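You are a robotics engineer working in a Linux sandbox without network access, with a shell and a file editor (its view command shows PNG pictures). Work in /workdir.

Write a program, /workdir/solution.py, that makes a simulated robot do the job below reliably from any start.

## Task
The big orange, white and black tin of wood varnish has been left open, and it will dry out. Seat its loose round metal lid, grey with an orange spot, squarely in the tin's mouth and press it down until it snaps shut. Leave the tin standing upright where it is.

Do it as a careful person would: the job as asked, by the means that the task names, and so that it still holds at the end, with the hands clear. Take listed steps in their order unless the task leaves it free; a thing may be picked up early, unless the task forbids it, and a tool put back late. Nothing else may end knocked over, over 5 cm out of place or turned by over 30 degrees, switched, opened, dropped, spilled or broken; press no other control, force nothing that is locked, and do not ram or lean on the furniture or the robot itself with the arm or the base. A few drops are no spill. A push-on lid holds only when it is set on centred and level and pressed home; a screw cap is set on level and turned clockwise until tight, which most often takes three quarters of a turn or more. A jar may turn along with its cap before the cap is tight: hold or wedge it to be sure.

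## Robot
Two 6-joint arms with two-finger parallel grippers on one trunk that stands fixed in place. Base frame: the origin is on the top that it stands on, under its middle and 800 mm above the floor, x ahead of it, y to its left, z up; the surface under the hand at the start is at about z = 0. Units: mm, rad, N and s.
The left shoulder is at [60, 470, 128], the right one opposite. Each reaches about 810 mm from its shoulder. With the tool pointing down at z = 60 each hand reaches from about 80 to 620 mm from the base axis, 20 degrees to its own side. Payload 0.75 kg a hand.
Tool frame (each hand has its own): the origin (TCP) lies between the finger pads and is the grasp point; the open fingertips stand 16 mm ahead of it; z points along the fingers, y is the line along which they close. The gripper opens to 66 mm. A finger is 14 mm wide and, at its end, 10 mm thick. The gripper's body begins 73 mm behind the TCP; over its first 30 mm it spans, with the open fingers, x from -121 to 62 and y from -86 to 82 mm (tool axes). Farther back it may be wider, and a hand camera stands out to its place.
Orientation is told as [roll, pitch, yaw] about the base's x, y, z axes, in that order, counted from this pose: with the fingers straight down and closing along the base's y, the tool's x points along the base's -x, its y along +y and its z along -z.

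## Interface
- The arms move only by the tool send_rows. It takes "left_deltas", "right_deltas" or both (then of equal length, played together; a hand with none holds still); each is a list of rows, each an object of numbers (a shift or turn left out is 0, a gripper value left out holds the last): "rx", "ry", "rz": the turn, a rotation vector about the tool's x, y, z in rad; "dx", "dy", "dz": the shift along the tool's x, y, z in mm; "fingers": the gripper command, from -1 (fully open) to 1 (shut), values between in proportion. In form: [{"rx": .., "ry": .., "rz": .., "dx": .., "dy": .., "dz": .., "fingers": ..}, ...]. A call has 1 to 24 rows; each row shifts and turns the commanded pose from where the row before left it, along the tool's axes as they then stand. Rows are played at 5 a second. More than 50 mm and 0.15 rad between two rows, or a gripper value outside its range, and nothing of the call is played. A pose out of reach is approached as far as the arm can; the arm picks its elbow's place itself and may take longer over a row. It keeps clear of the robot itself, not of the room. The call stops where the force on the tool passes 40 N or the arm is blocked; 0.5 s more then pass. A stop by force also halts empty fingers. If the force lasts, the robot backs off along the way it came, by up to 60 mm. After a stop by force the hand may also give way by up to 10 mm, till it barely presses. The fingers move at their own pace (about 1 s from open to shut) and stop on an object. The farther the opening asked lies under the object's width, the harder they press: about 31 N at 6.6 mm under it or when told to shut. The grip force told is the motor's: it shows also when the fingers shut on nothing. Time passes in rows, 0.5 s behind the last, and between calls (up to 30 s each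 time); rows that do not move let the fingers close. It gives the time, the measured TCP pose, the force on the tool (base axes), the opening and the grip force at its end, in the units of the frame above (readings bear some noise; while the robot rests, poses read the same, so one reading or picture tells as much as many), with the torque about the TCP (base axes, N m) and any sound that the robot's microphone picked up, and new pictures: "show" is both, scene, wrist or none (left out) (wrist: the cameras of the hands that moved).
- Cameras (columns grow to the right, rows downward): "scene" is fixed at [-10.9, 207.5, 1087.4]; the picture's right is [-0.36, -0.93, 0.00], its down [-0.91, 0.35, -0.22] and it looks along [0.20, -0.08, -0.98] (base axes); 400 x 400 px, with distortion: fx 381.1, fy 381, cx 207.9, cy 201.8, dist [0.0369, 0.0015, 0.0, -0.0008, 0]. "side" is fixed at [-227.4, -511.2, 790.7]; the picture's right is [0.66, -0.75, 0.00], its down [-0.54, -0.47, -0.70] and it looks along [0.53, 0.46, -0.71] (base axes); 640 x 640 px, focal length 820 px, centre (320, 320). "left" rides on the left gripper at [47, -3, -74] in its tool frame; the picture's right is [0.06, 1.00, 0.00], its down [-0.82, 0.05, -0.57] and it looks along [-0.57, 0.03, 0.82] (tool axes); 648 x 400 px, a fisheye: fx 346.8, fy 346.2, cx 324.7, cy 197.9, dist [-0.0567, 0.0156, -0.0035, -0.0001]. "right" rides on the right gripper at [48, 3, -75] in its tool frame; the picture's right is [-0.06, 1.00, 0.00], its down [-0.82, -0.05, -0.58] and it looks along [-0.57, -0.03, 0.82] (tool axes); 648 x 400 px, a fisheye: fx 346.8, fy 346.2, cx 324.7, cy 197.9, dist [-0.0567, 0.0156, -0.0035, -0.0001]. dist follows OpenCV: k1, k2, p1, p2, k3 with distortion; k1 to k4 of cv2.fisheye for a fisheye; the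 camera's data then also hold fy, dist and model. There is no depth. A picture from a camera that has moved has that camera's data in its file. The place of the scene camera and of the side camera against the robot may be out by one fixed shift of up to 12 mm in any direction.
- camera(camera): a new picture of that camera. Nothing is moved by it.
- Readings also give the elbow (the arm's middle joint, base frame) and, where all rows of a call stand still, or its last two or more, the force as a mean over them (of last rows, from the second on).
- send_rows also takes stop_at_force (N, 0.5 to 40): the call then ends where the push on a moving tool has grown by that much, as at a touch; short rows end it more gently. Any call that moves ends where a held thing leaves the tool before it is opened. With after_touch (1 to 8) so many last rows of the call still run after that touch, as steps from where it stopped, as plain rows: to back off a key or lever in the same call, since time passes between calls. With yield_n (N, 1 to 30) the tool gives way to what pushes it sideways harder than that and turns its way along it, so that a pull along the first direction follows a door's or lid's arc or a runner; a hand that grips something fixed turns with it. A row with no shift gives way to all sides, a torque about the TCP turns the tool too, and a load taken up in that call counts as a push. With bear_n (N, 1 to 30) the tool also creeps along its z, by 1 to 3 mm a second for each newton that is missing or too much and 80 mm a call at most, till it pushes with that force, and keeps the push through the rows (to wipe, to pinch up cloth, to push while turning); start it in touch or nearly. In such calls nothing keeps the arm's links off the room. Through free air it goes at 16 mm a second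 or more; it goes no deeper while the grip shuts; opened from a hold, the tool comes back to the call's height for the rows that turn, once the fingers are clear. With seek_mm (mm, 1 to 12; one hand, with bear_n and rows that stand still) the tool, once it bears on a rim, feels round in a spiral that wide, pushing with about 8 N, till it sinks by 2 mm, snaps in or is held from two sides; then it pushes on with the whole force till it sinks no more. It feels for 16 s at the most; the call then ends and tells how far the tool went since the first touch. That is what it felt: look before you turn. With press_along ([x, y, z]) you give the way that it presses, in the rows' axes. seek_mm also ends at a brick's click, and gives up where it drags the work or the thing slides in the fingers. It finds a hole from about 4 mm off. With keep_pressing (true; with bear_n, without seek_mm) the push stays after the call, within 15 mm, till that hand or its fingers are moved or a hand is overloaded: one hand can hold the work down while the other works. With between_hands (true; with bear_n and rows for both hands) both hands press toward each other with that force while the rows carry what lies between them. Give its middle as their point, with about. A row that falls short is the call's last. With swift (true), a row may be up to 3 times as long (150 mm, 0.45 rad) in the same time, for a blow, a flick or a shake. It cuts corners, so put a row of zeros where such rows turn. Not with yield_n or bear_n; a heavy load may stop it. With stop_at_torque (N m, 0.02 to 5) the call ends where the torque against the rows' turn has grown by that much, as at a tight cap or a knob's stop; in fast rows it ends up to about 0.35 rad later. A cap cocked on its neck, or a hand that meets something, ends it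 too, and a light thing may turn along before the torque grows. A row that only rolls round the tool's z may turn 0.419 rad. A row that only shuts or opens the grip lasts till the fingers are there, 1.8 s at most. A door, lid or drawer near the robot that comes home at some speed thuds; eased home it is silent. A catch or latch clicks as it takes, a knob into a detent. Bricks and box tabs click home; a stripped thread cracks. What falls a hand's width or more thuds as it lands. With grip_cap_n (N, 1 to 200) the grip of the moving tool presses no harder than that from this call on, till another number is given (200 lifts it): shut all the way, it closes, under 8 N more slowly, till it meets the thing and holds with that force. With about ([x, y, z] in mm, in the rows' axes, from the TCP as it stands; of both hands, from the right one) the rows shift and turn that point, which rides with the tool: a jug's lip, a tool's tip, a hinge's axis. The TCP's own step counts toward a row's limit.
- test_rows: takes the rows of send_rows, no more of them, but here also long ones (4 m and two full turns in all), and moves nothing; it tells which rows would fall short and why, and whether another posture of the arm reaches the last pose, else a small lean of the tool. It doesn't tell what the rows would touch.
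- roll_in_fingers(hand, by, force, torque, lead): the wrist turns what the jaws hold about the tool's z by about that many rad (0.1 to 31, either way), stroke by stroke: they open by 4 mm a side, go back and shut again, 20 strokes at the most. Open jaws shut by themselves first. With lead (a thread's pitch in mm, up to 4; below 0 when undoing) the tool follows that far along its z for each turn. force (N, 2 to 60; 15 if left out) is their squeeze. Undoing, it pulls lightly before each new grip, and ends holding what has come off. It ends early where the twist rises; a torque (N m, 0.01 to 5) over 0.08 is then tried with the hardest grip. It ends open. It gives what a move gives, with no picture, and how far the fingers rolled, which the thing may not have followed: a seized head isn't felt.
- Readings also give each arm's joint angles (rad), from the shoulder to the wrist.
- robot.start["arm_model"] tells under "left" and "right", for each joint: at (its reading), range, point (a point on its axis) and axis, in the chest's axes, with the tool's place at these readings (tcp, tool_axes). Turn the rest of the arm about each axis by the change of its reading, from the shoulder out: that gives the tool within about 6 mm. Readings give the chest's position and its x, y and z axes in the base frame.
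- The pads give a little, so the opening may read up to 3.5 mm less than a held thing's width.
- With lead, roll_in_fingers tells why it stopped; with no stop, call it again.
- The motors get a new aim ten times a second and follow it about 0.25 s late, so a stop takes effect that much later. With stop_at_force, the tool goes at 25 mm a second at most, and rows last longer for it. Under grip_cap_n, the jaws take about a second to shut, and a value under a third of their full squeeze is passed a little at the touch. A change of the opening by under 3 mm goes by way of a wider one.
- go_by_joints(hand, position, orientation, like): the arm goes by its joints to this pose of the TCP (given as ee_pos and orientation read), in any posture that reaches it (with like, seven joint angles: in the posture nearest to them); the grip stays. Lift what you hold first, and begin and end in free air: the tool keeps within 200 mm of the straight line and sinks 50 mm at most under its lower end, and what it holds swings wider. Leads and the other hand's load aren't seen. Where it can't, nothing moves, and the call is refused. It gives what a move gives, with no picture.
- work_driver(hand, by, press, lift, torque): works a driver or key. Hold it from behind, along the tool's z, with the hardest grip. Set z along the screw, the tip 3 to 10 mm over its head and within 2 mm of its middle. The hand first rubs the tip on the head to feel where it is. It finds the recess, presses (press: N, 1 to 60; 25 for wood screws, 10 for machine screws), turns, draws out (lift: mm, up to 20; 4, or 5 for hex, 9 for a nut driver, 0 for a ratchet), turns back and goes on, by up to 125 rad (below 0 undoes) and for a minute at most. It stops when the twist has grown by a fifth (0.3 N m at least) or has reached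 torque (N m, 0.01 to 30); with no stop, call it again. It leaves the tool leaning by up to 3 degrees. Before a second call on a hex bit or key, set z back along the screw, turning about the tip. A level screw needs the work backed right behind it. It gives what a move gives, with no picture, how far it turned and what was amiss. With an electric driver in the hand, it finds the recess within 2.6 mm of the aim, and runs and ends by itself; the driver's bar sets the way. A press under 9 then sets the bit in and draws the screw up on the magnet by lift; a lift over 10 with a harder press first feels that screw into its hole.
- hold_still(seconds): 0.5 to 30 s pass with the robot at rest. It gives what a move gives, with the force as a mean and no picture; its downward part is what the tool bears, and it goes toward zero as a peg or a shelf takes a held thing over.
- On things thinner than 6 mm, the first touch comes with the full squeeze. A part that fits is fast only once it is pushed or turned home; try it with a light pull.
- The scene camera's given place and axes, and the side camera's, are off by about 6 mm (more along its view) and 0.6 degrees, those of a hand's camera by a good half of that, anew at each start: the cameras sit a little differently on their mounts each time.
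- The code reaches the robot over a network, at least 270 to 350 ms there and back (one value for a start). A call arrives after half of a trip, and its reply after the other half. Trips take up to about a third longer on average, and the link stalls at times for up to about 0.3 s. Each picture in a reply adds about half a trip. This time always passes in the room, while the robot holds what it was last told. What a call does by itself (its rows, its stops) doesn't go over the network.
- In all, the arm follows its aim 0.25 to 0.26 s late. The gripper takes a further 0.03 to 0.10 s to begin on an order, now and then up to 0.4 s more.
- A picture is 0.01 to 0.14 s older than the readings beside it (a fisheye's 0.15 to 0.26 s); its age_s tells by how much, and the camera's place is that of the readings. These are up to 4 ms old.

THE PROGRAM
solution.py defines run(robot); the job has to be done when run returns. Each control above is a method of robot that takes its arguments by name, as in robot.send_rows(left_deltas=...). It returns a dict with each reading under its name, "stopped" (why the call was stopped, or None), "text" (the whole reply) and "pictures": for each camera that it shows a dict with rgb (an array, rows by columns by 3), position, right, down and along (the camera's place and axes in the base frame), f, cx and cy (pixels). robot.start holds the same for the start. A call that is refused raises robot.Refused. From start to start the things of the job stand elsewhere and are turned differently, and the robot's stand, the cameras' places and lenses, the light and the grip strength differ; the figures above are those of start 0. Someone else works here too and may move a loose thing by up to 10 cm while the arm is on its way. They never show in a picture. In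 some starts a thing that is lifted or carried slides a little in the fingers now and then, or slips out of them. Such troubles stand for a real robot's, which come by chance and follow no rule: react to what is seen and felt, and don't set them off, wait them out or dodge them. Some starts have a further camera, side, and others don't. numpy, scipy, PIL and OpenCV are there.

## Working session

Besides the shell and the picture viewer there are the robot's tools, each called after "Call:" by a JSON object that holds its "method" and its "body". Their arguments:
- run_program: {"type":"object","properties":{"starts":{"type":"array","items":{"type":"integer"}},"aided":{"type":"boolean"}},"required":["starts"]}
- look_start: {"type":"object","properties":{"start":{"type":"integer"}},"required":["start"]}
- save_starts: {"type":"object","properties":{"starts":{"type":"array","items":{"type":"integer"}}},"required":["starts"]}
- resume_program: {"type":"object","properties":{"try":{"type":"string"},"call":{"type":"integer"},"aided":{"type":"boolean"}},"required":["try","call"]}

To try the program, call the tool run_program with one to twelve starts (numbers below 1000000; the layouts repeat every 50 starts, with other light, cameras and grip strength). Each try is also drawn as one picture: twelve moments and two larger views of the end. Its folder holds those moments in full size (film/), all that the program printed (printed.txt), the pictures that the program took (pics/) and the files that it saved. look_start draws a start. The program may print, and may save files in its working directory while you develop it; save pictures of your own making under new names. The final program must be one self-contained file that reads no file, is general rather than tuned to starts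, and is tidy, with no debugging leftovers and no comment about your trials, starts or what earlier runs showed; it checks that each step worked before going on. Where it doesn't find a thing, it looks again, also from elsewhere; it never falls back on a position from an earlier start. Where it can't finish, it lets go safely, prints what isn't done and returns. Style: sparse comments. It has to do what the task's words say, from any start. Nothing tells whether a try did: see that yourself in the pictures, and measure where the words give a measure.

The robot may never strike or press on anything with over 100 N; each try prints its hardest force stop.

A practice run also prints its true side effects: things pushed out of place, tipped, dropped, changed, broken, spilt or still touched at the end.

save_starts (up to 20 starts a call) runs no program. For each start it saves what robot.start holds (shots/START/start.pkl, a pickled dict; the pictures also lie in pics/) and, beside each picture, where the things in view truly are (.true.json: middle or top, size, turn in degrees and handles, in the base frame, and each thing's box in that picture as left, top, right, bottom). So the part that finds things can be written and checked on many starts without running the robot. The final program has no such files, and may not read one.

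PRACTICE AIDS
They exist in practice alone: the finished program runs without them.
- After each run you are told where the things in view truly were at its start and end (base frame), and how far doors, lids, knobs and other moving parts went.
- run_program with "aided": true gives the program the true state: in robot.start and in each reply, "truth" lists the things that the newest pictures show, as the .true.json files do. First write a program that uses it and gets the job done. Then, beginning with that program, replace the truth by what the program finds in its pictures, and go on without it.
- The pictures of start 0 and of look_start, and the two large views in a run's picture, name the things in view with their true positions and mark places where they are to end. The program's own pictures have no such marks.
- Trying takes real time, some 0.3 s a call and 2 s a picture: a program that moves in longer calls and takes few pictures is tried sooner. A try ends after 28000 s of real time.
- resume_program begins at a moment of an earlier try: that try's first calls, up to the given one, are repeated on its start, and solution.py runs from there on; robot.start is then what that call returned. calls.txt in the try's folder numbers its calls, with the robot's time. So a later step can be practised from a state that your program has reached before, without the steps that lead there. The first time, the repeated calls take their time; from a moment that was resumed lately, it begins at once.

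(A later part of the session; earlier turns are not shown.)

View /workdir/v.png

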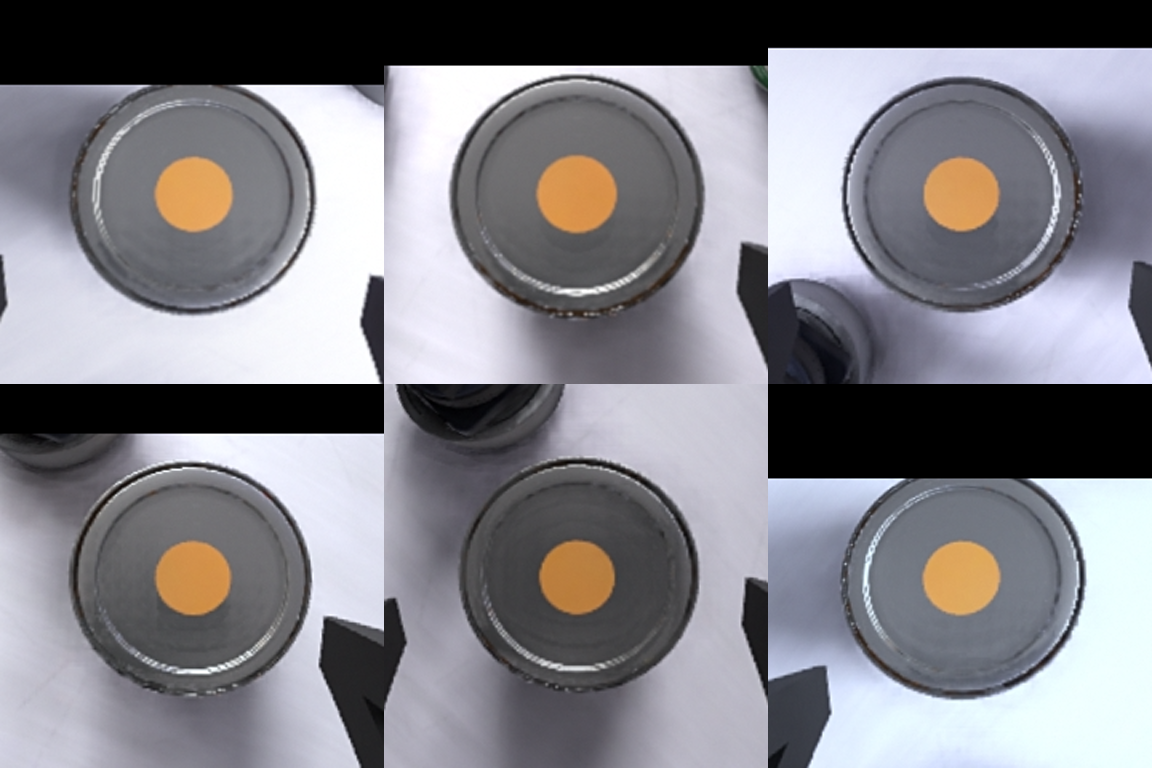

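View /workdir/runs/053_start33314/film.png

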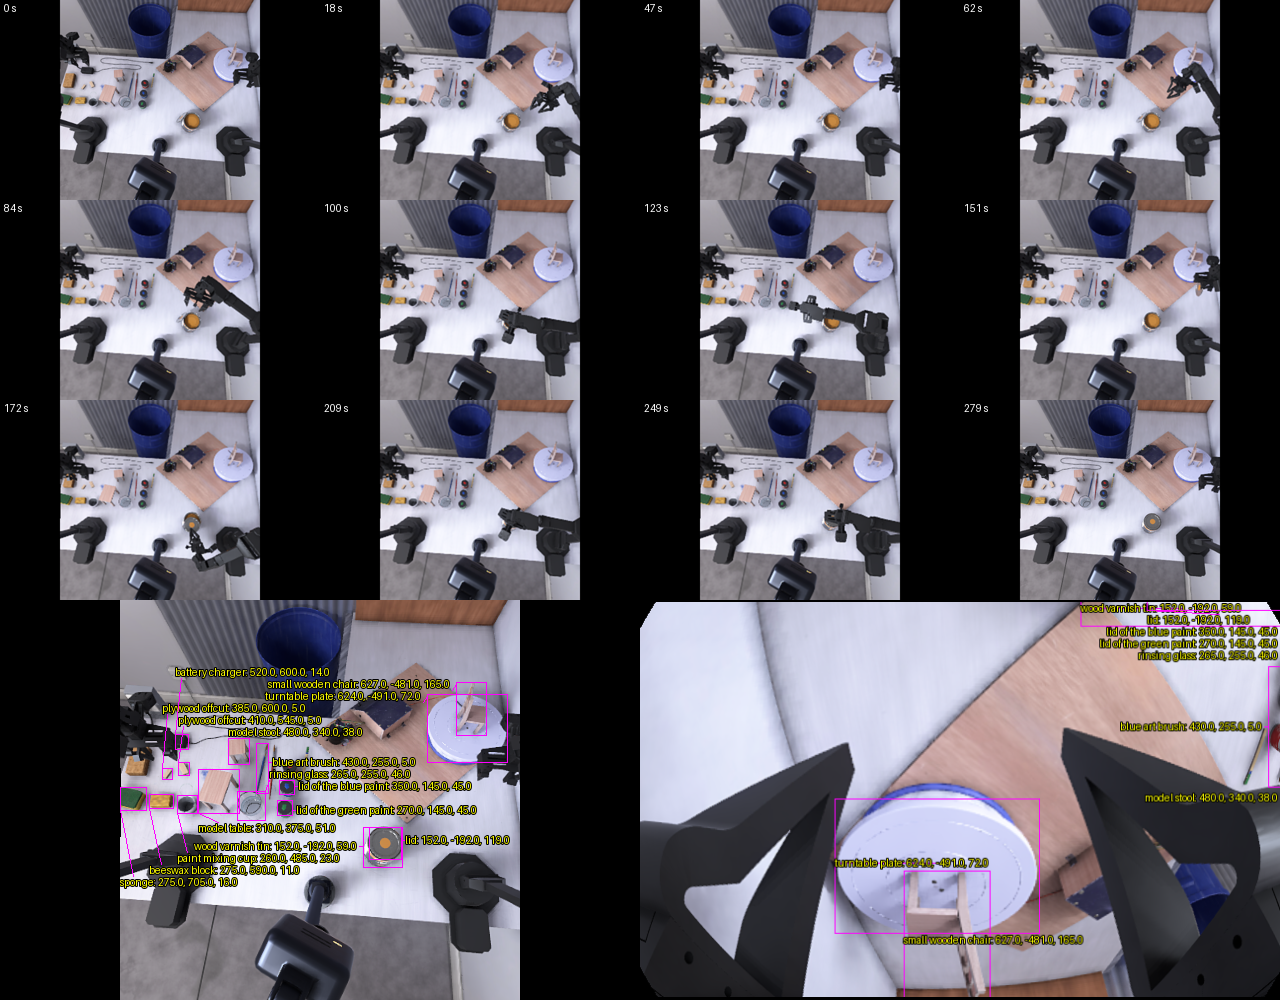

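View /workdir/runs/053_start33105/film.png

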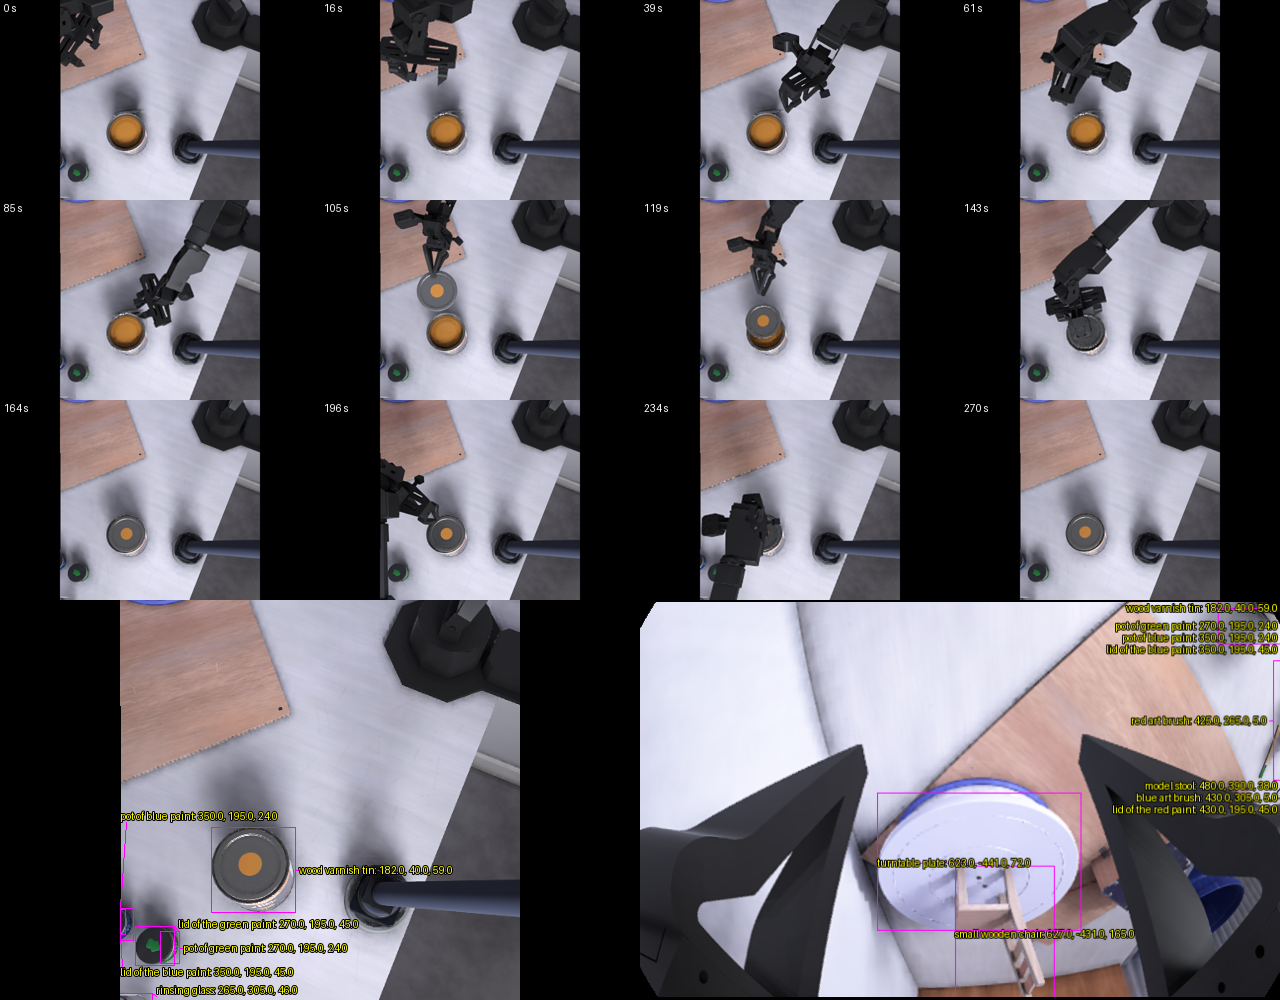

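```bash
cd /workdir; ls runs/053_start33314/pics/*.png | sed 's/.*\///' | tr '\n' ' '; sed -n 8,36p runs/053_start33314/calls.txt | tr '\n' ';'; rm -f v.png; python3 - <<'E'
import cv2,glob,numpy as np
fs=sorted(glob.glob('/workdir/runs/053_start33314/pics/*_right.png'))[5:17]
t=[]
for f in fs:
    im=cv2.resize(cv2.imread(f),(432,267),interpolation=cv2.INTER_AREA); cv2.putText(im,f[-13:-4],(5,18),0,0.6,(0,0,255),2); t.append(im)
while len(t)<12: t.append(t[0]*0)
cv2.imwrite('/workdir/v.png',np.vstack([np.hstack(t[i:i+3]) for i in range(0,12,3)]))
E
```

```text
000_left.png 000_right.png 000_scene.png 000_side.png 003_scene.png 004_right.png 006_right.png 008_right.png 010_right.png 011_scene.png 012_right.png 016_scene.png 017_right.png 019_right.png 021_right.png 023_right.png 024_right.png 028_right.png 032_scene.png 033_right.png 035_right.png 037_right.png 039_right.png 043_right.png 056_right.png 058_scene.png 068_right.png 070_right.png 078_right.png 079_right.png 088_right.png 089_right.png 101_right.png 103_right.png 111_right.png 8 32.1 s camera;9 36.2 s send_rows;10 46.6 s send_rows;11 47.7 s send_rows;12 48.0 s camera;13 54.8 s send_rows;14 62.1 s send_rows;15 69.1 s send_rows;16 71.3 s send_rows;17 76.4 s send_rows;18 78.7 s send_rows;19 79.8 s send_rows;20 84.2 s send_rows;21 91.3 s send_rows;22 91.6 s camera;23 99.7 s send_rows;24 107.4 s send_rows;25 114.4 s send_rows;26 116.6 s send_rows;27 123.2 s send_rows;28 128.8 s send_rows;29 130.7 s send_rows;30 133.0 s send_rows;31 134.2 s send_rows;32 136.9 s send_rows;33 139.0 s send_rows;34 141.0 s send_rows;35 145.4 s send_rows;36 151.2 s send_rows;
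```

Call:
{"method": "run_program", "body": {"starts": [35002,35108,35212,35321,35423,35535,35637,35744,35848,35927,36030,36142]}}

```text
start 35002: the program ran to its end; ended at 240 s after 93 calls; force stops 0; side effects: none; picture: runs/054_start35002/film.png
truly, at the start (base frame, mm): wood varnish tin middle [117.0, -138.0, 59.0], turned -129.0 degrees; model table middle [310.0, 375.0, 51.0], turned 172.0 degrees; model stool middle [480.0, 340.0, 38.0], turned -168.0 degrees; plywood offcut middle [410.0, 545.0, 5.0], turned -145.0 degrees; paint mixing cup middle [260.0, 485.0, 23.0], turned -180.0 degrees; plywood offcut middle [385.0, 600.0, 5.0], turned 160.0 degrees; beeswax block middle [275.0, 590.0, 11.0], turned -85.0 degrees; battery charger middle [520.0, 600.0, 14.0], turned -90.0 degrees; blue art brush middle [430.0, 255.0, 5.0], turned -3.0 degrees; rinsing glass middle [265.0, 255.0, 46.0], turned 180.0 degrees; sanding block middle [425.0, 710.0, 15.0], turned -176.0 degrees; small wooden chair middle [627.0, -481.0, 165.0], turned 174.0 degrees; charging lead middle [602.0, 360.0, 2.0]; sponge middle [275.0, 705.0, 16.0]; red art brush middle [425.0, 215.0, 5.0], turned 3.0 degrees; battery charger plug middle [628.0, 715.0, 78.0], turned -90.0 degrees
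truly, at the end (base frame, mm): wood varnish tin middle [115.0, -138.0, 59.0], turned -135.0 degrees; model table middle [310.0, 375.0, 51.0], turned 172.0 degrees; paint mixing cup middle [260.0, 485.0, 23.0], turned -180.0 degrees; model stool middle [480.0, 340.0, 38.0], turned -168.0 degrees; beeswax block middle [275.0, 590.0, 11.0], turned -85.0 degrees; plywood offcut middle [410.0, 545.0, 5.0], turned -145.0 degrees; rinsing glass middle [265.0, 255.0, 46.0], turned 180.0 degrees; plywood offcut middle [385.0, 600.0, 5.0], turned 160.0 degrees; small wooden chair middle [627.0, -481.0, 165.0], turned 174.0 degrees; blue art brush middle [430.0, 255.0, 5.0], turned -3.0 degrees; sponge middle [275.0, 705.0, 16.0]; battery charger middle [520.0, 600.0, 14.0], turned -90.0 degrees; lid of the green paint middle [270.0, 145.0, 45.0], turned 180.0 degrees; turntable plate middle [624.0, -491.0, 72.0], turned to 0.0 degrees (shut 0.0, open 90.0); lid of the blue paint middle [350.0, 145.0, 45.0], turned 180.0 degrees; lid middle [115.0, -138.0, 119.0], turned -80.0 degrees
truly, parts that move: turntable plate turns from 0 (shut) to 90 (open) degrees: 0 at the start, 0 to 0 on the way, 0 at the end; teach arm fore link turns from 0 (shut) to 100 (open) degrees: 0 at the start, 0 to 0 on the way, 0 at the end; teach arm upper link turns from 0 (shut) to 60 (open) degrees: -0 at the start, -0 to -0 on the way, -0 at the end; teach arm hand turns from 0 (shut) to 110 (open) degrees: 0 at the start, 0 to 0 on the way, 0 at the end; teach arm swivel turns from 0 (shut) to -45 (open) degrees: -0 at the start, -0 to -0 on the way, -0 at the end
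The lid is shut.

start 35108: the program ran to its end; ended at 132 s after 46 calls; force stops 0; side effects: none; picture: runs/054_start35108/film.png
truly, at the start (base frame, mm): wood varnish tin middle [179.0, -58.0, 59.0], turned -129.0 degrees; lid middle [200.0, -105.0, 119.0], turned 180.0 degrees; lid of the green paint middle [270.0, 145.0, 45.0], turned 180.0 degrees; lid of the blue paint middle [350.0, 145.0, 45.0], turned 180.0 degrees; pot of green paint middle [270.0, 145.0, 24.0], turned 180.0 degrees; pot of blue paint middle [350.0, 145.0, 24.0], turned 180.0 degrees; lid of the red paint middle [430.0, 145.0, 45.0], turned 180.0 degrees; pot of red paint middle [430.0, 145.0, 24.0], turned 180.0 degrees; red elbow wire middle [557.0, -52.0, 147.0]; green elbow wire middle [557.0, -51.0, 142.0]; teach arm upper link middle [563.0, -42.0, 127.0], turned to -0.0 degrees (shut 0.0, open 60.0); rinsing glass middle [265.0, 255.0, 46.0], turned 180.0 degrees; stirring stick middle [480.0, 95.0, 2.0], turned -4.0 degrees; teach arm fore link middle [554.0, -68.0, 90.0], turned to 0.0 degrees (shut 0.0, open 100.0); red wrist wire middle [540.0, -56.0, 48.0]; teach arm hand middle [549.0, -51.0, 38.0], turned to 0.0 degrees (shut 0.0, open 110.0)
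truly, at the end (base frame, mm): wood varnish tin middle [177.0, -62.0, 59.0], turned -128.0 degrees; model table middle [310.0, 375.0, 51.0], turned 172.0 degrees; paint mixing cup middle [260.0, 485.0, 23.0], turned 180.0 degrees; model stool middle [480.0, 340.0, 38.0], turned -168.0 degrees; rinsing glass middle [265.0, 255.0, 46.0], turned 180.0 degrees; plywood offcut middle [385.0, 600.0, 5.0], turned 160.0 degrees; small wooden chair middle [627.0, -481.0, 165.0], turned 174.0 degrees; blue art brush middle [430.0, 255.0, 5.0], turned -3.0 degrees; battery charger middle [520.0, 600.0, 14.0], turned -90.0 degrees; turntable plate middle [623.0, -491.0, 72.0], turned to 0.0 degrees (shut 0.0, open 90.0); lid of the green paint middle [270.0, 145.0, 45.0], turned 180.0 degrees; lid of the blue paint middle [350.0, 145.0, 45.0], turned 180.0 degrees; red art brush middle [425.0, 215.0, 5.0], turned 3.0 degrees; sanding block middle [425.0, 710.0, 15.0], turned -176.0 degrees; lid of the red paint middle [430.0, 145.0, 45.0], turned 180.0 degrees; pot of green paint middle [270.0, 145.0, 24.0], turned 180.0 degrees
truly, parts that move: teach arm upper link turns from 0 (shut) to 60 (open) degrees: -0 at the start, -0 to -0 on the way, -0 at the end; teach arm fore link turns from 0 (shut) to 100 (open) degrees: 0 at the start, 0 to 0 on the way, 0 at the end; teach arm hand turns from 0 (shut) to 110 (open) degrees: 0 at the start, 0 to 0 on the way, 0 at the end; turntable plate turns from 0 (shut) to 90 (open) degrees: 0 at the start, 0 to 0 on the way, 0 at the end; teach arm swivel turns from 0 (shut) to -45 (open) degrees: -0 at the start, -0 to -0 on the way, -0 at the end
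The lid is shut.

start 35212: the program ran to its end; ended at 320 s after 116 calls; force stops 0; side effects: none; picture: runs/054_start35212/film.png
truly, at the start (base frame, mm): wood varnish tin middle [62.0, -122.0, 59.0], turned -82.0 degrees; plywood offcut middle [410.0, 495.0, 5.0], turned -145.0 degrees; model table middle [310.0, 325.0, 51.0], turned 172.0 degrees; plywood offcut middle [385.0, 550.0, 5.0], turned 160.0 degrees; paint mixing cup middle [260.0, 435.0, 23.0], turned 180.0 degrees; beeswax block middle [275.0, 540.0, 11.0], turned -85.0 degrees; battery charger middle [520.0, 550.0, 14.0], turned -90.0 degrees; model stool middle [480.0, 290.0, 38.0], turned -168.0 degrees; sanding block middle [425.0, 660.0, 15.0], turned -176.0 degrees; sponge middle [275.0, 655.0, 16.0]; battery charger cord middle [574.0, 642.0, 11.0]; battery charger plug middle [628.0, 665.0, 78.0], turned -90.0 degrees; charging lead middle [603.0, 310.0, 2.0]; blue art brush middle [430.0, 205.0, 5.0], turned -3.0 degrees; rinsing glass middle [265.0, 205.0, 46.0], turned 180.0 degrees; red art brush middle [425.0, 165.0, 5.0], turned 3.0 degrees
truly, at the end (base frame, mm): wood varnish tin middle [67.0, -122.0, 59.0], turned -82.0 degrees; model table middle [310.0, 325.0, 51.0], turned 172.0 degrees; paint mixing cup middle [260.0, 435.0, 23.0], turned 180.0 degrees; beeswax block middle [275.0, 540.0, 11.0], turned -85.0 degrees; plywood offcut middle [410.0, 495.0, 5.0], turned -145.0 degrees; plywood offcut middle [385.0, 550.0, 5.0], turned 160.0 degrees; model stool middle [480.0, 290.0, 38.0], turned -168.0 degrees; small wooden chair middle [627.0, -531.0, 165.0], turned 174.0 degrees; sponge middle [275.0, 655.0, 16.0]; rinsing glass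 middle [265.0, 205.0, 46.0], turned 180.0 degrees; battery charger middle [520.0, 550.0, 14.0], turned -90.0 degrees; sanding block middle [425.0, 660.0, 15.0], turned -176.0 degrees; turntable plate middle [623.0, -541.0, 72.0], turned to 0.0 degrees (shut 0.0, open 90.0); blue art brush middle [430.0, 205.0, 5.0], turned -3.0 degrees; red art brush middle [425.0, 165.0, 5.0], turned 3.0 degrees; lid of the green paint middle [270.0, 95.0, 45.0], turned 180.0 degrees
truly, parts that move: turntable plate turns from 0 (shut) to 90 (open) degrees: 0 at the start, 0 to 0 on the way, 0 at the end; teach arm fore link turns from 0 (shut) to 100 (open) degrees: 0 at the start, 0 to 0 on the way, 0 at the end; teach arm hand turns from 0 (shut) to 110 (open) degrees: 0 at the start, 0 to 0 on the way, 0 at the end; teach arm upper link turns from 0 (shut) to 60 (open) degrees: -0 at the start, -0 to -0 on the way, -0 at the end
The lid is shut.

start 35321: the program ran to its end; ended at 252 s after 103 calls; force stops 0; side effects: none; picture: runs/054_start35321/film.png
truly, at the start (base frame, mm): wood varnish tin middle [86.0, -235.0, 59.0], turned -101.0 degrees; sanding block middle [425.0, 510.0, 15.0], turned -176.0 degrees; plywood offcut middle [385.0, 400.0, 5.0], turned 160.0 degrees; sponge middle [275.0, 505.0, 16.0]; plywood offcut middle [410.0, 345.0, 5.0], turned -145.0 degrees; battery charger middle [520.0, 400.0, 14.0], turned -90.0 degrees; beeswax block middle [275.0, 390.0, 11.0], turned -85.0 degrees; battery charger plug middle [628.0, 515.0, 78.0], turned -90.0 degrees; battery charger cord middle [574.0, 492.0, 11.0]; paint mixing cup middle [260.0, 285.0, 23.0], turned 180.0 degrees; model table middle [310.0, 175.0, 51.0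], turned 172.0 degrees; lid middle [200.0, -305.0, 2.0], turned 180.0 degrees; model stool middle [480.0, 140.0, 38.0], turned -168.0 degrees; teach arm upper link middle [563.0, -242.0, 127.0], turned to -0.0 degrees (shut 0.0, open 60.0); teach arm fore link middle [554.0, -268.0, 90.0], turned to 0.0 degrees (shut 0.0, open 100.0); teach arm hand middle [549.0, -251.0, 38.0], turned to 0.0 degrees (shut 0.0, open 110.0)
truly, at the end (base frame, mm): wood varnish tin middle [84.0, -236.0, 59.0], turned -106.0 degrees; sponge middle [275.0, 505.0, 16.0]; beeswax block middle [275.0, 390.0, 11.0], turned -85.0 degrees; plywood offcut middle [385.0, 400.0, 5.0], turned 160.0 degrees; sanding block middle [425.0, 510.0, 15.0], turned -176.0 degrees; paint mixing cup middle [260.0, 285.0, 23.0], turned 180.0 degrees; plywood offcut middle [410.0, 345.0, 5.0], turned -145.0 degrees; lid middle [84.0, -236.0, 119.0], turned -172.0 degrees; model table middle [310.0, 175.0, 51.0], turned 172.0 degrees; battery charger middle [520.0, 400.0, 14.0], turned -90.0 degrees; teach arm upper link middle [563.0, -242.0, 127.0], turned to -0.0 degrees (shut 0.0, open 60.0); teach arm fore link middle [554.0, -268.0, 90.0], turned to 0.0 degrees (shut 0.0, open 100.0); battery charger plug middle [628.0, 515.0, 78.0], turned -90.0 degrees; battery charger cord middle [574.0, 492.0, 11.0]; teach arm hand middle [549.0, -251.0, 38.0], turned to 0.0 degrees (shut 0.0, open 110.0); small wooden chair middle [627.0, -681.0, 165.0], turned 174.0 degrees
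truly, parts that move: teach arm upper link turns from 0 (shut) to 60 (open) degrees: -0 at the start, -0 to -0 on the way, -0 at the end; teach arm fore link turns from 0 (shut) to 100 (open) degrees: 0 at the start, 0 to 0 on the way, 0 at the end; teach arm hand turns from 0 (shut) to 110 (open) degrees: 0 at the start, 0 to 0 on the way, 0 at the end; teach arm swivel turns from 0 (shut) to -45 (open) degrees: -0 at the start, -0 to -0 on the way, -0 at the end
The lid is shut.

start 35423: the program ran to its end; ended at 219 s after 85 calls; force stops 0; side effects: none; picture: runs/054_start35423/film.png
truly, at the start (base frame, mm): wood varnish tin middle [133.0, -91.0, 59.0], turned -79.0 degrees; model table middle [310.0, 375.0, 51.0], turned 172.0 degrees; model stool middle [480.0, 340.0, 38.0], turned -168.0 degrees; plywood offcut middle [410.0, 545.0, 5.0], turned -145.0 degrees; paint mixing cup middle [260.0, 485.0, 23.0], turned 180.0 degrees; small wooden chair middle [627.0, -481.0, 165.0], turned 174.0 degrees; plywood offcut middle [385.0, 600.0, 5.0], turned 160.0 degrees; beeswax block middle [275.0, 590.0, 11.0], turned -85.0 degrees; battery charger middle [520.0, 600.0, 14.0], turned -90.0 degrees; turntable plate middle [623.0, -491.0, 72.0], turned to 0.0 degrees (shut 0.0, open 90.0); blue art brush middle [430.0, 255.0, 5.0], turned -3.0 degrees; rinsing glass middle [265.0, 255.0, 46.0], turned 180.0 degrees; sanding block middle [425.0, 710.0, 15.0], turned -176.0 degrees; charging lead middle [603.0, 360.0, 2.0]; sponge middle [275.0, 705.0, 16.0]; red art brush middle [425.0, 215.0, 5.0], turned 3.0 degrees
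truly, at the end (base frame, mm): wood varnish tin middle [131.0, -90.0, 59.0], turned -80.0 degrees; model table middle [310.0, 375.0, 51.0], turned 172.0 degrees; paint mixing cup middle [260.0, 485.0, 23.0], turned 180.0 degrees; model stool middle [480.0, 340.0, 38.0], turned -168.0 degrees; beeswax block middle [275.0, 590.0, 11.0], turned -85.0 degrees; plywood offcut middle [410.0, 545.0, 5.0], turned -145.0 degrees; rinsing glass middle [265.0, 255.0, 46.0], turned 180.0 degrees; plywood offcut middle [385.0, 600.0, 5.0], turned 160.0 degrees; small wooden chair middle [627.0, -481.0, 165.0], turned 174.0 degrees; blue art brush middle [430.0, 255.0, 5.0], turned -3.0 degrees; sponge middle [275.0, 705.0, 16.0]; turntable plate middle [623.0, -491.0, 72.0], turned to 0.0 degrees (shut 0.0, open 90.0); battery charger middle [520.0, 600.0, 14.0], turned -90.0 degrees; lid of the green paint middle [270.0, 145.0, 45.0], turned 180.0 degrees; lid of the blue paint middle [350.0, 145.0, 45.0], turned 180.0 degrees; red art brush middle [425.0, 215.0, 5.0], turned 3.0 degrees
truly, parts that move: turntable plate turns from 0 (shut) to 90 (open) degrees: 0 at the start, 0 to 0 on the way, 0 at the end; teach arm fore link turns from 0 (shut) to 100 (open) degrees: 0 at the start, 0 to 0 on the way, 0 at the end; teach arm upper link turns from 0 (shut) to 60 (open) degrees: -0 at the start, -0 to -0 on the way, -0 at the end; teach arm hand turns from 0 (shut) to 110 (open) degrees: 0 at the start, 0 to 0 on the way, 0 at the end; teach arm swivel turns from 0 (shut) to -45 (open) degrees: -0 at the start, -0 to -0 on the way, -0 at the end
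The lid is shut.

start 35535: the program ran to its end; ended at 285 s after 102 calls; force stops 0; side effects: none; picture: runs/054_start35535/film.png
truly, at the start (base frame, mm): wood varnish tin middle [131.0, 61.0, 59.0], turned 25.0 degrees; lid of the blue paint middle [350.0, 195.0, 45.0], turned 180.0 degrees; lid of the green paint middle [270.0, 195.0, 45.0], turned 180.0 degrees; lid of the red paint middle [430.0, 195.0, 45.0], turned 180.0 degrees; pot of blue paint middle [350.0, 195.0, 24.0], turned 180.0 degrees; pot of green paint middle [270.0, 195.0, 24.0], turned 180.0 degrees; red elbow wire middle [557.0, -2.0, 147.0]; pot of red paint middle [430.0, 195.0, 24.0], turned 180.0 degrees; teach arm upper link middle [563.0, 8.0, 127.0], turned to -0.0 degrees (shut 0.0, open 60.0); lid middle [200.0, -55.0, 2.0], turned 180.0 degrees; teach arm fore link middle [554.0, -18.0, 90.0], turned to 0.0 degrees (shut 0.0, open 100.0); rinsing glass middle [265.0, 305.0, 46.0], turned 180.0 degrees; red art brush middle [425.0, 265.0, 5.0], turned 3.0 degrees; stirring stick middle [480.0, 145.0, 2.0], turned -4.0 degrees; teach arm hand middle [549.0, -1.0, 38.0], turned to 0.0 degrees (shut 0.0, open 110.0); model table middle [310.0, 425.0, 51.0], turned 172.0 degrees
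truly, at the end (base frame, mm): wood varnish tin middle [132.0, 56.0, 59.0], turned 22.0 degrees; model table middle [310.0, 425.0, 51.0], turned 172.0 degrees; paint mixing cup middle [260.0, 535.0, 23.0], turned 180.0 degrees; model stool middle [480.0, 390.0, 38.0], turned -168.0 degrees; rinsing glass middle [265.0, 305.0, 46.0], turned 180.0 degrees; plywood offcut middle [410.0, 595.0, 5.0], turned -145.0 degrees; beeswax block middle [275.0, 640.0, 11.0], turned -85.0 degrees; blue art brush middle [430.0, 305.0, 5.0], turned -3.0 degrees; plywood offcut middle [385.0, 650.0, 5.0], turned 160.0 degrees; small wooden chair middle [627.0, -431.0, 165.0], turned 174.0 degrees; lid of the blue paint middle [350.0, 195.0, 45.0], turned 180.0 degrees; lid of the green paint middle [270.0, 195.0, 45.0], turned 180.0 degrees; red art brush middle [425.0, 265.0, 5.0], turned 3.0 degrees; lid of the red paint middle [430.0, 195.0, 45.0], turned 180.0 degrees; pot of blue paint middle [350.0, 195.0, 24.0], turned 180.0 degrees; pot of green paint middle [270.0, 195.0, 24.0], turned 180.0 degrees
truly, parts that move: teach arm upper link turns from 0 (shut) to 60 (open) degrees: -0 at the start, -0 to -0 on the way, -0 at the end; teach arm fore link turns from 0 (shut) to 100 (open) degrees: 0 at the start, 0 to 0 on the way, 0 at the end; teach arm hand turns from 0 (shut) to 110 (open) degrees: 0 at the start, 0 to 0 on the way, 0 at the end; teach arm swivel turns from 0 (shut) to -45 (open) degrees: -0 at the start, -0 to -0 on the way, -0 at the end; turntable plate turns from 0 (shut) to 90 (open) degrees: 0 at the start, 0 to 0 on the way, 0 at the end
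The lid is shut.

start 35637: the program ran to its end; ended at 224 s after 89 calls; force stops 0; side effects: none; picture: runs/054_start35637/film.png
truly, at the start (base frame, mm): wood varnish tin middle [143.0, -37.0, 59.0], turned -175.0 degrees; lid of the blue paint middle [350.0, 195.0, 45.0], turned 180.0 degrees; lid of the green paint middle [270.0, 195.0, 45.0], turned 180.0 degrees; lid of the red paint middle [430.0, 195.0, 45.0], turned 180.0 degrees; red elbow wire middle [557.0, -2.0, 147.0]; green elbow wire middle [557.0, -1.0, 142.0]; pot of blue paint middle [350.0, 195.0, 24.0], turned 180.0 degrees; teach arm upper link middle [563.0, 8.0, 127.0], turned to -0.0 degrees (shut 0.0, open 60.0); pot of green paint middle [270.0, 195.0, 24.0], turned 180.0 degrees; pot of red paint middle [430.0, 195.0, 24.0], turned 180.0 degrees; small wooden chair middle [627.0, -431.0, 165.0], turned 174.0 degrees; teach arm fore link middle [554.0, -18.0, 90.0], turned to 0.0 degrees (shut 0.0, open 100.0); stirring stick middle [480.0, 145.0, 2.0], turned -4.0 degrees; lid middle [288.0, -70.0, 2.0], turned -28.0 degrees; teach arm swivel middle [587.0, 33.0, 85.0], turned to -0.0 degrees (shut 0.0, open -45.0); teach arm hand middle [549.0, -1.0, 38.0], turned to 0.0 degrees (shut 0.0, open 110.0)
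truly, at the end (base frame, mm): wood varnish tin middle [143.0, -40.0, 59.0], turned -178.0 degrees; model table middle [310.0, 425.0, 51.0], turned 172.0 degrees; paint mixing cup middle [260.0, 535.0, 23.0], turned 180.0 degrees; model stool middle [480.0, 390.0, 38.0], turned -168.0 degrees; rinsing glass middle [265.0, 305.0, 46.0], turned 180.0 degrees; plywood offcut middle [410.0, 595.0, 5.0], turned -145.0 degrees; small wooden chair middle [627.0, -431.0, 165.0], turned 174.0 degrees; blue art brush middle [430.0, 305.0, 5.0], turned -3.0 degrees; lid of the green paint middle [270.0, 195.0, 45.0], turned 180.0 degrees; plywood offcut middle [385.0, 650.0, 5.0], turned 160.0 degrees; lid of the blue paint middle [350.0, 195.0, 45.0], turned 180.0 degrees; red art brush middle [425.0, 265.0, 5.0], turned 3.0 degrees; lid of the red paint middle [430.0, 195.0, 45.0], turned 180.0 degrees; pot of green paint middle [270.0, 195.0, 24.0], turned 180.0 degrees; pot of blue paint middle [350.0, 195.0, 24.0], turned 180.0 degrees; turntable plate middle [623.0, -441.0, 72.0], turned to 0.0 degrees (shut 0.0, open 90.0)
truly, parts that move: teach arm upper link turns from 0 (shut) to 60 (open) degrees: -0 at the start, -0 to -0 on the way, -0 at the end; teach arm fore link turns from 0 (shut) to 100 (open) degrees: 0 at the start, 0 to 0 on the way, 0 at the end; teach arm swivel turns from 0 (shut) to -45 (open) degrees: -0 at the start, -0 to -0 on the way, -0 at the end; teach arm hand turns from 0 (shut) to 110 (open) degrees: 0 at the start, 0 to 0 on the way, 0 at the end; turntable plate turns from 0 (shut) to 90 (open) degrees: 0 at the start, 0 to 0 on the way, 0 at the end
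The lid is shut.

start 35744: the program ran to its end; ended at 93 s after 34 calls; force stops 0; side effects: none; picture: runs/054_start35744/film.png
truly, at the start (base frame, mm): wood varnish tin middle [198.0, -147.0, 59.0], turned -131.0 degrees; model table middle [310.0, 325.0, 51.0], turned 172.0 degrees; plywood offcut middle [410.0, 495.0, 5.0], turned -145.0 degrees; plywood offcut middle [385.0, 550.0, 5.0], turned 160.0 degrees; paint mixing cup middle [260.0, 435.0, 23.0], turned 180.0 degrees; model stool middle [480.0, 290.0, 38.0], turned -168.0 degrees; beeswax block middle [275.0, 540.0, 11.0], turned -85.0 degrees; battery charger middle [520.0, 550.0, 14.0], turned -90.0 degrees; small wooden chair middle [627.0, -531.0, 165.0], turned 174.0 degrees; sanding block middle [425.0, 660.0, 15.0], turned -176.0 degrees; sponge middle [275.0, 655.0, 16.0]; lid middle [200.0, -155.0, 119.0], turned 180.0 degrees; turntable plate middle [623.0, -541.0, 72.0], turned to 0.0 degrees (shut 0.0, open 90.0); grey elbow wire middle [555.0, -106.0, 146.0]; red elbow wire middle [557.0, -102.0, 147.0]; charging lead middle [603.0, 310.0, 2.0]
truly, at the end (base frame, mm): wood varnish tin middle [198.0, -143.0, 59.0], turned -132.0 degrees; model table middle [310.0, 325.0, 51.0], turned 172.0 degrees; paint mixing cup middle [260.0, 435.0, 23.0], turned 180.0 degrees; beeswax block middle [275.0, 540.0, 11.0], turned -85.0 degrees; plywood offcut middle [410.0, 495.0, 5.0], turned -145.0 degrees; plywood offcut middle [385.0, 550.0, 5.0], turned 160.0 degrees; model stool middle [480.0, 290.0, 38.0], turned -168.0 degrees; sponge middle [275.0, 655.0, 16.0]; small wooden chair middle [627.0, -531.0, 165.0], turned 174.0 degrees; rinsing glass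 middle [265.0, 205.0, 46.0], turned 180.0 degrees; lid middle [198.0, -143.0, 119.0], turned 179.0 degrees; battery charger middle [520.0, 550.0, 14.0], turned -90.0 degrees; sanding block middle [425.0, 660.0, 15.0], turned -176.0 degrees; turntable plate middle [623.0, -541.0, 72.0], turned to 0.0 degrees (shut 0.0, open 90.0); blue art brush middle [430.0, 205.0, 5.0], turned -3.0 degrees; red art brush middle [425.0, 165.0, 5.0], turned 3.0 degrees
truly, parts that move: turntable plate turns from 0 (shut) to 90 (open) degrees: 0 at the start, 0 to 0 on the way, 0 at the end; teach arm fore link turns from 0 (shut) to 100 (open) degrees: 0 at the start, 0 to 0 on the way, 0 at the end; teach arm upper link turns from 0 (shut) to 60 (open) degrees: -0 at the start, -0 to -0 on the way, -0 at the end; teach arm hand turns from 0 (shut) to 110 (open) degrees: 0 at the start, 0 to 0 on the way, 0 at the end; teach arm swivel turns from 0 (shut) to -45 (open) degrees: -0 at the start, -0 to -0 on the way, -0 at the end
The lid is shut.

start 35848: the program ran to its end; ended at 244 s after 96 calls; force stops 0; side effects: none; picture: runs/054_start35848/film.png
truly, at the start (base frame, mm): wood varnish tin middle [177.0, -30.0, 59.0], turned 114.0 degrees; lid of the blue paint middle [350.0, 145.0, 45.0], turned 180.0 degrees; lid of the red paint middle [430.0, 145.0, 45.0], turned 180.0 degrees; lid of the green paint middle [270.0, 145.0, 45.0], turned 180.0 degrees; pot of blue paint middle [350.0, 145.0, 24.0], turned 180.0 degrees; pot of red paint middle [430.0, 145.0, 24.0], turned 180.0 degrees; pot of green paint middle [270.0, 145.0, 24.0], turned 180.0 degrees; red elbow wire middle [557.0, -52.0, 147.0]; green elbow wire middle [557.0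, -51.0, 142.0]; teach arm upper link middle [563.0, -42.0, 127.0], turned to -0.0 degrees (shut 0.0, open 60.0); stirring stick middle [480.0, 95.0, 2.0], turned -4.0 degrees; teach arm fore link middle [554.0, -68.0, 90.0], turned to 0.0 degrees (shut 0.0, open 100.0); teach arm swivel middle [587.0, -17.0, 85.0], turned to -0.0 degrees (shut 0.0, open -45.0); red art brush middle [425.0, 215.0, 5.0], turned 3.0 degrees; teach arm hand middle [549.0, -51.0, 38.0], turned to 0.0 degrees (shut 0.0, open 110.0); rinsing glass middle [265.0, 255.0, 46.0], turned 180.0 degrees
truly, at the end (base frame, mm): wood varnish tin middle [178.0, -35.0, 59.0], turned 113.0 degrees; model table middle [310.0, 375.0, 51.0], turned 172.0 degrees; paint mixing cup middle [260.0, 485.0, 23.0], turned 180.0 degrees; beeswax block middle [275.0, 590.0, 11.0], turned -85.0 degrees; model stool middle [480.0, 340.0, 38.0], turned -168.0 degrees; plywood offcut middle [410.0, 545.0, 5.0], turned -145.0 degrees; rinsing glass middle [265.0, 255.0, 46.0], turned 180.0 degrees; plywood offcut middle [385.0, 600.0, 5.0], turned 160.0 degrees; small wooden chair middle [627.0, -481.0, 165.0], turned 174.0 degrees; blue art brush middle [430.0, 255.0, 5.0], turned -3.0 degrees; battery charger middle [520.0, 600.0, 14.0], turned -90.0 degrees; turntable plate middle [623.0, -491.0, 72.0], turned to 0.0 degrees (shut 0.0, open 90.0); lid of the green paint middle [270.0, 145.0, 45.0], turned 180.0 degrees; lid of the blue paint middle [350.0, 145.0, 45.0], turned 180.0 degrees; sanding block middle [425.0, 710.0, 15.0], turned -176.0 degrees; red art brush middle [425.0, 215.0, 5.0], turned 3.0 degrees
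truly, parts that move: teach arm upper link turns from 0 (shut) to 60 (open) degrees: -0 at the start, -0 to -0 on the way, -0 at the end; teach arm fore link turns from 0 (shut) to 100 (open) degrees: 0 at the start, 0 to 0 on the way, 0 at the end; teach arm swivel turns from 0 (shut) to -45 (open) degrees: -0 at the start, -0 to -0 on the way, -0 at the end; teach arm hand turns from 0 (shut) to 110 (open) degrees: 0 at the start, 0 to 0 on the way, 0 at the end; turntable plate turns from 0 (shut) to 90 (open) degrees: 0 at the start, 0 to 0 on the way, 0 at the end
The lid is shut.

start 35927: the program ran to its end; ended at 201 s after 77 calls; force stops 0; side effects: none; picture: runs/054_start35927/film.png
truly, at the start (base frame, mm): wood varnish tin middle [169.0, -52.0, 59.0], turned -113.0 degrees; model table middle [310.0, 325.0, 51.0], turned 172.0 degrees; plywood offcut middle [410.0, 495.0, 5.0], turned -145.0 degrees; plywood offcut middle [385.0, 550.0, 5.0], turned 160.0 degrees; small wooden chair middle [627.0, -531.0, 165.0], turned 174.0 degrees; paint mixing cup middle [260.0, 435.0, 23.0], turned 180.0 degrees; model stool middle [480.0, 290.0, 38.0], turned -168.0 degrees; beeswax block middle [275.0, 540.0, 11.0], turned -85.0 degrees; battery charger middle [520.0, 550.0, 14.0], turned -90.0 degrees; sanding block middle [425.0, 660.0, 15.0], turned -176.0 degrees; turntable plate middle [623.0, -541.0, 72.0], turned to 0.0 degrees (shut 0.0, open 90.0); sponge middle [275.0, 655.0, 16.0]; charging lead middle [603.0, 310.0, 2.0]; blue art brush middle [430.0, 205.0, 5.0], turned -3.0 degrees; rinsing glass middle [265.0, 205.0, 46.0], turned 180.0 degrees; green elbow wire middle [557.0, -101.0, 142.0]
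truly, at the end (base frame, mm): wood varnish tin middle [167.0, -49.0, 59.0], turned -109.0 degrees; model table middle [310.0, 325.0, 51.0], turned 172.0 degrees; paint mixing cup middle [260.0, 435.0, 23.0], turned 180.0 degrees; beeswax block middle [275.0, 540.0, 11.0], turned -85.0 degrees; plywood offcut middle [410.0, 495.0, 5.0], turned -145.0 degrees; plywood offcut middle [385.0, 550.0, 5.0], turned 160.0 degrees; model stool middle [480.0, 290.0, 38.0], turned -168.0 degrees; sponge middle [275.0, 655.0, 16.0]; small wooden chair middle [627.0, -531.0, 165.0], turned 174.0 degrees; rinsing glass middle [265.0, 205.0, 46.0], turned 180.0 degrees; battery charger middle [520.0, 550.0, 14.0], turned -90.0 degrees; sanding block middle [425.0, 660.0, 15.0], turned -176.0 degrees; turntable plate middle [623.0, -541.0, 72.0], turned to 0.0 degrees (shut 0.0, open 90.0); blue art brush middle [430.0, 205.0, 5.0], turned -3.0 degrees; red art brush middle [425.0, 165.0, 5.0], turned 3.0 degrees; lid of the green paint middle [270.0, 95.0, 45.0], turned 180.0 degrees
truly, parts that move: turntable plate turns from 0 (shut) to 90 (open) degrees: 0 at the start, 0 to 0 on the way, 0 at the end; teach arm fore link turns from 0 (shut) to 100 (open) degrees: 0 at the start, 0 to 0 on the way, 0 at the end; teach arm upper link turns from 0 (shut) to 60 (open) degrees: -0 at the start, -0 to -0 on the way, -0 at the end; teach arm hand turns from 0 (shut) to 110 (open) degrees: 0 at the start, 0 to 0 on the way, 0 at the end
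The lid is shut.

start 36030: the program ran to its end; ended at 281 s after 98 calls; force stops 0; side effects: none; picture: runs/054_start36030/film.png
truly, at the start (base frame, mm): wood varnish tin middle [141.0, 43.0, 59.0], turned -18.0 degrees; lid of the blue paint middle [350.0, 145.0, 45.0], turned 180.0 degrees; lid of the green paint middle [270.0, 145.0, 45.0], turned 180.0 degrees; lid of the red paint middle [430.0, 145.0, 45.0], turned 180.0 degrees; pot of blue paint middle [350.0, 145.0, 24.0], turned 180.0 degrees; pot of green paint middle [270.0, 145.0, 24.0], turned 180.0 degrees; pot of red paint middle [430.0, 145.0, 24.0], turned 180.0 degrees; rinsing glass middle [265.0, 255.0, 46.0], turned 180.0 degrees; stirring stick middle [480.0, 95.0, 2.0], turned -4.0 degrees; red art brush middle [425.0, 215.0, 5.0], turned 3.0 degrees; lid middle [200.0, -105.0, 2.0], turned 180.0 degrees; teach arm upper link middle [563.0, -42.0, 127.0], turned to -0.0 degrees (shut 0.0, open 60.0); blue art brush middle [430.0, 255.0, 5.0], turned -3.0 degrees; teach arm fore link middle [554.0, -68.0, 90.0], turned to 0.0 degrees (shut 0.0, open 100.0); teach arm swivel middle [587.0, -17.0, 85.0], turned to -0.0 degrees (shut 0.0, open -45.0); model table middle [310.0, 375.0, 51.0], turned 172.0 degrees
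truly, at the end (base frame, mm): wood varnish tin middle [139.0, 41.0, 59.0], turned -15.0 degrees; model table middle [310.0, 375.0, 51.0], turned 172.0 degrees; paint mixing cup middle [260.0, 485.0, 23.0], turned 180.0 degrees; model stool middle [480.0, 340.0, 38.0], turned -168.0 degrees; beeswax block middle [275.0, 590.0, 11.0], turned -85.0 degrees; plywood offcut middle [410.0, 545.0, 5.0], turned -145.0 degrees; plywood offcut middle [385.0, 600.0, 5.0], turned 160.0 degrees; rinsing glass middle [265.0, 255.0, 46.0], turned 180.0 degrees; small wooden chair middle [627.0, -481.0, 165.0], turned 174.0 degrees; battery charger middle [520.0, 600.0, 14.0], turned -90.0 degrees; sponge middle [275.0, 705.0, 16.0]; blue art brush middle [430.0, 255.0, 5.0], turned -3.0 degrees; turntable plate middle [623.0, -491.0, 72.0], turned to 0.0 degrees (shut 0.0, open 90.0); sanding block middle [425.0, 710.0, 15.0], turned -176.0 degrees; red art brush middle [425.0, 215.0, 5.0], turned 3.0 degrees; lid of the blue paint middle [350.0, 145.0, 45.0], turned 180.0 degrees
truly, parts that move: teach arm upper link turns from 0 (shut) to 60 (open) degrees: -0 at the start, -0 to -0 on the way, -0 at the end; teach arm fore link turns from 0 (shut) to 100 (open) degrees: 0 at the start, 0 to 0 on the way, 0 at the end; teach arm swivel turns from 0 (shut) to -45 (open) degrees: -0 at the start, -0 to -0 on the way, -0 at the end; teach arm hand turns from 0 (shut) to 110 (open) degrees: 0 at the start, 0 to 0 on the way, 0 at the end; turntable plate turns from 0 (shut) to 90 (open) degrees: 0 at the start, 0 to 0 on the way, 0 at the end
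The lid is shut.

start 36142: the program ran to its end; ended at 214 s after 87 calls; force stops 0; side effects: none; picture: runs/054_start36142/film.png
truly, at the start (base frame, mm): wood varnish tin middle [79.0, -235.0, 59.0], turned -4.0 degrees; sanding block middle [425.0, 510.0, 15.0], turned -176.0 degrees; plywood offcut middle [385.0, 400.0, 5.0], turned 160.0 degrees; sponge middle [275.0, 505.0, 16.0]; plywood offcut middle [410.0, 345.0, 5.0], turned -145.0 degrees; battery charger middle [520.0, 400.0, 14.0], turned -90.0 degrees; beeswax block middle [275.0, 390.0, 11.0], turned -85.0 degrees; battery charger plug middle [628.0, 515.0, 78.0], turned -90.0 degrees; battery charger cord middle [574.0, 492.0, 11.0]; paint mixing cup middle [260.0, 285.0, 23.0], turned 180.0 degrees; model table middle [310.0, 175.0, 51.0], turned 172.0 degrees; teach arm upper link middle [563.0, -242.0, 127.0], turned to -0.0 degrees (shut 0.0, open 60.0); teach arm fore link middle [554.0, -268.0, 90.0], turned to 0.0 degrees (shut 0.0, open 100.0); lid middle [200.0, -305.0, 2.0], turned 180.0 degrees; model stool middle [480.0, 140.0, 38.0], turned -168.0 degrees; teach arm hand middle [549.0, -251.0, 38.0], turned to 0.0 degrees (shut 0.0, open 110.0)
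truly, at the end (base frame, mm): wood varnish tin middle [72.0, -235.0, 59.0], turned 3.0 degrees; sponge middle [275.0, 505.0, 16.0]; beeswax block middle [275.0, 390.0, 11.0], turned -85.0 degrees; plywood offcut middle [385.0, 400.0, 5.0], turned 160.0 degrees; sanding block middle [425.0, 510.0, 15.0], turned -176.0 degrees; paint mixing cup middle [260.0, 285.0, 23.0], turned 180.0 degrees; plywood offcut middle [410.0, 345.0, 5.0], turned -145.0 degrees; model table middle [310.0, 175.0, 51.0], turned 172.0 degrees; teach arm upper link middle [563.0, -242.0, 127.0], turned to -0.0 degrees (shut 0.0, open 60.0); teach arm fore link middle [554.0, -268.0, 90.0], turned to 0.0 degrees (shut 0.0, open 100.0); lid middle [72.0, -235.0, 119.0], turned -157.0 degrees; battery charger middle [520.0, 400.0, 14.0], turned -90.0 degrees; battery charger plug middle [628.0, 515.0, 78.0], turned -90.0 degrees; teach arm hand middle [549.0, -251.0, 38.0], turned to 0.0 degrees (shut 0.0, open 110.0); battery charger cord middle [574.0, 492.0, 11.0]; teach arm swivel middle [587.0, -217.0, 85.0], turned to -0.0 degrees (shut 0.0, open -45.0)
truly, parts that move: teach arm upper link turns from 0 (shut) to 60 (open) degrees: -0 at the start, -0 to -0 on the way, -0 at the end; teach arm fore link turns from 0 (shut) to 100 (open) degrees: 0 at the start, 0 to 0 on the way, 0 at the end; teach arm hand turns from 0 (shut) to 110 (open) degrees: 0 at the start, 0 to 0 on the way, 0 at the end; teach arm swivel turns from 0 (shut) to -45 (open) degrees: -0 at the start, -0 to -0 on the way, -0 at the end
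The lid is shut.
```

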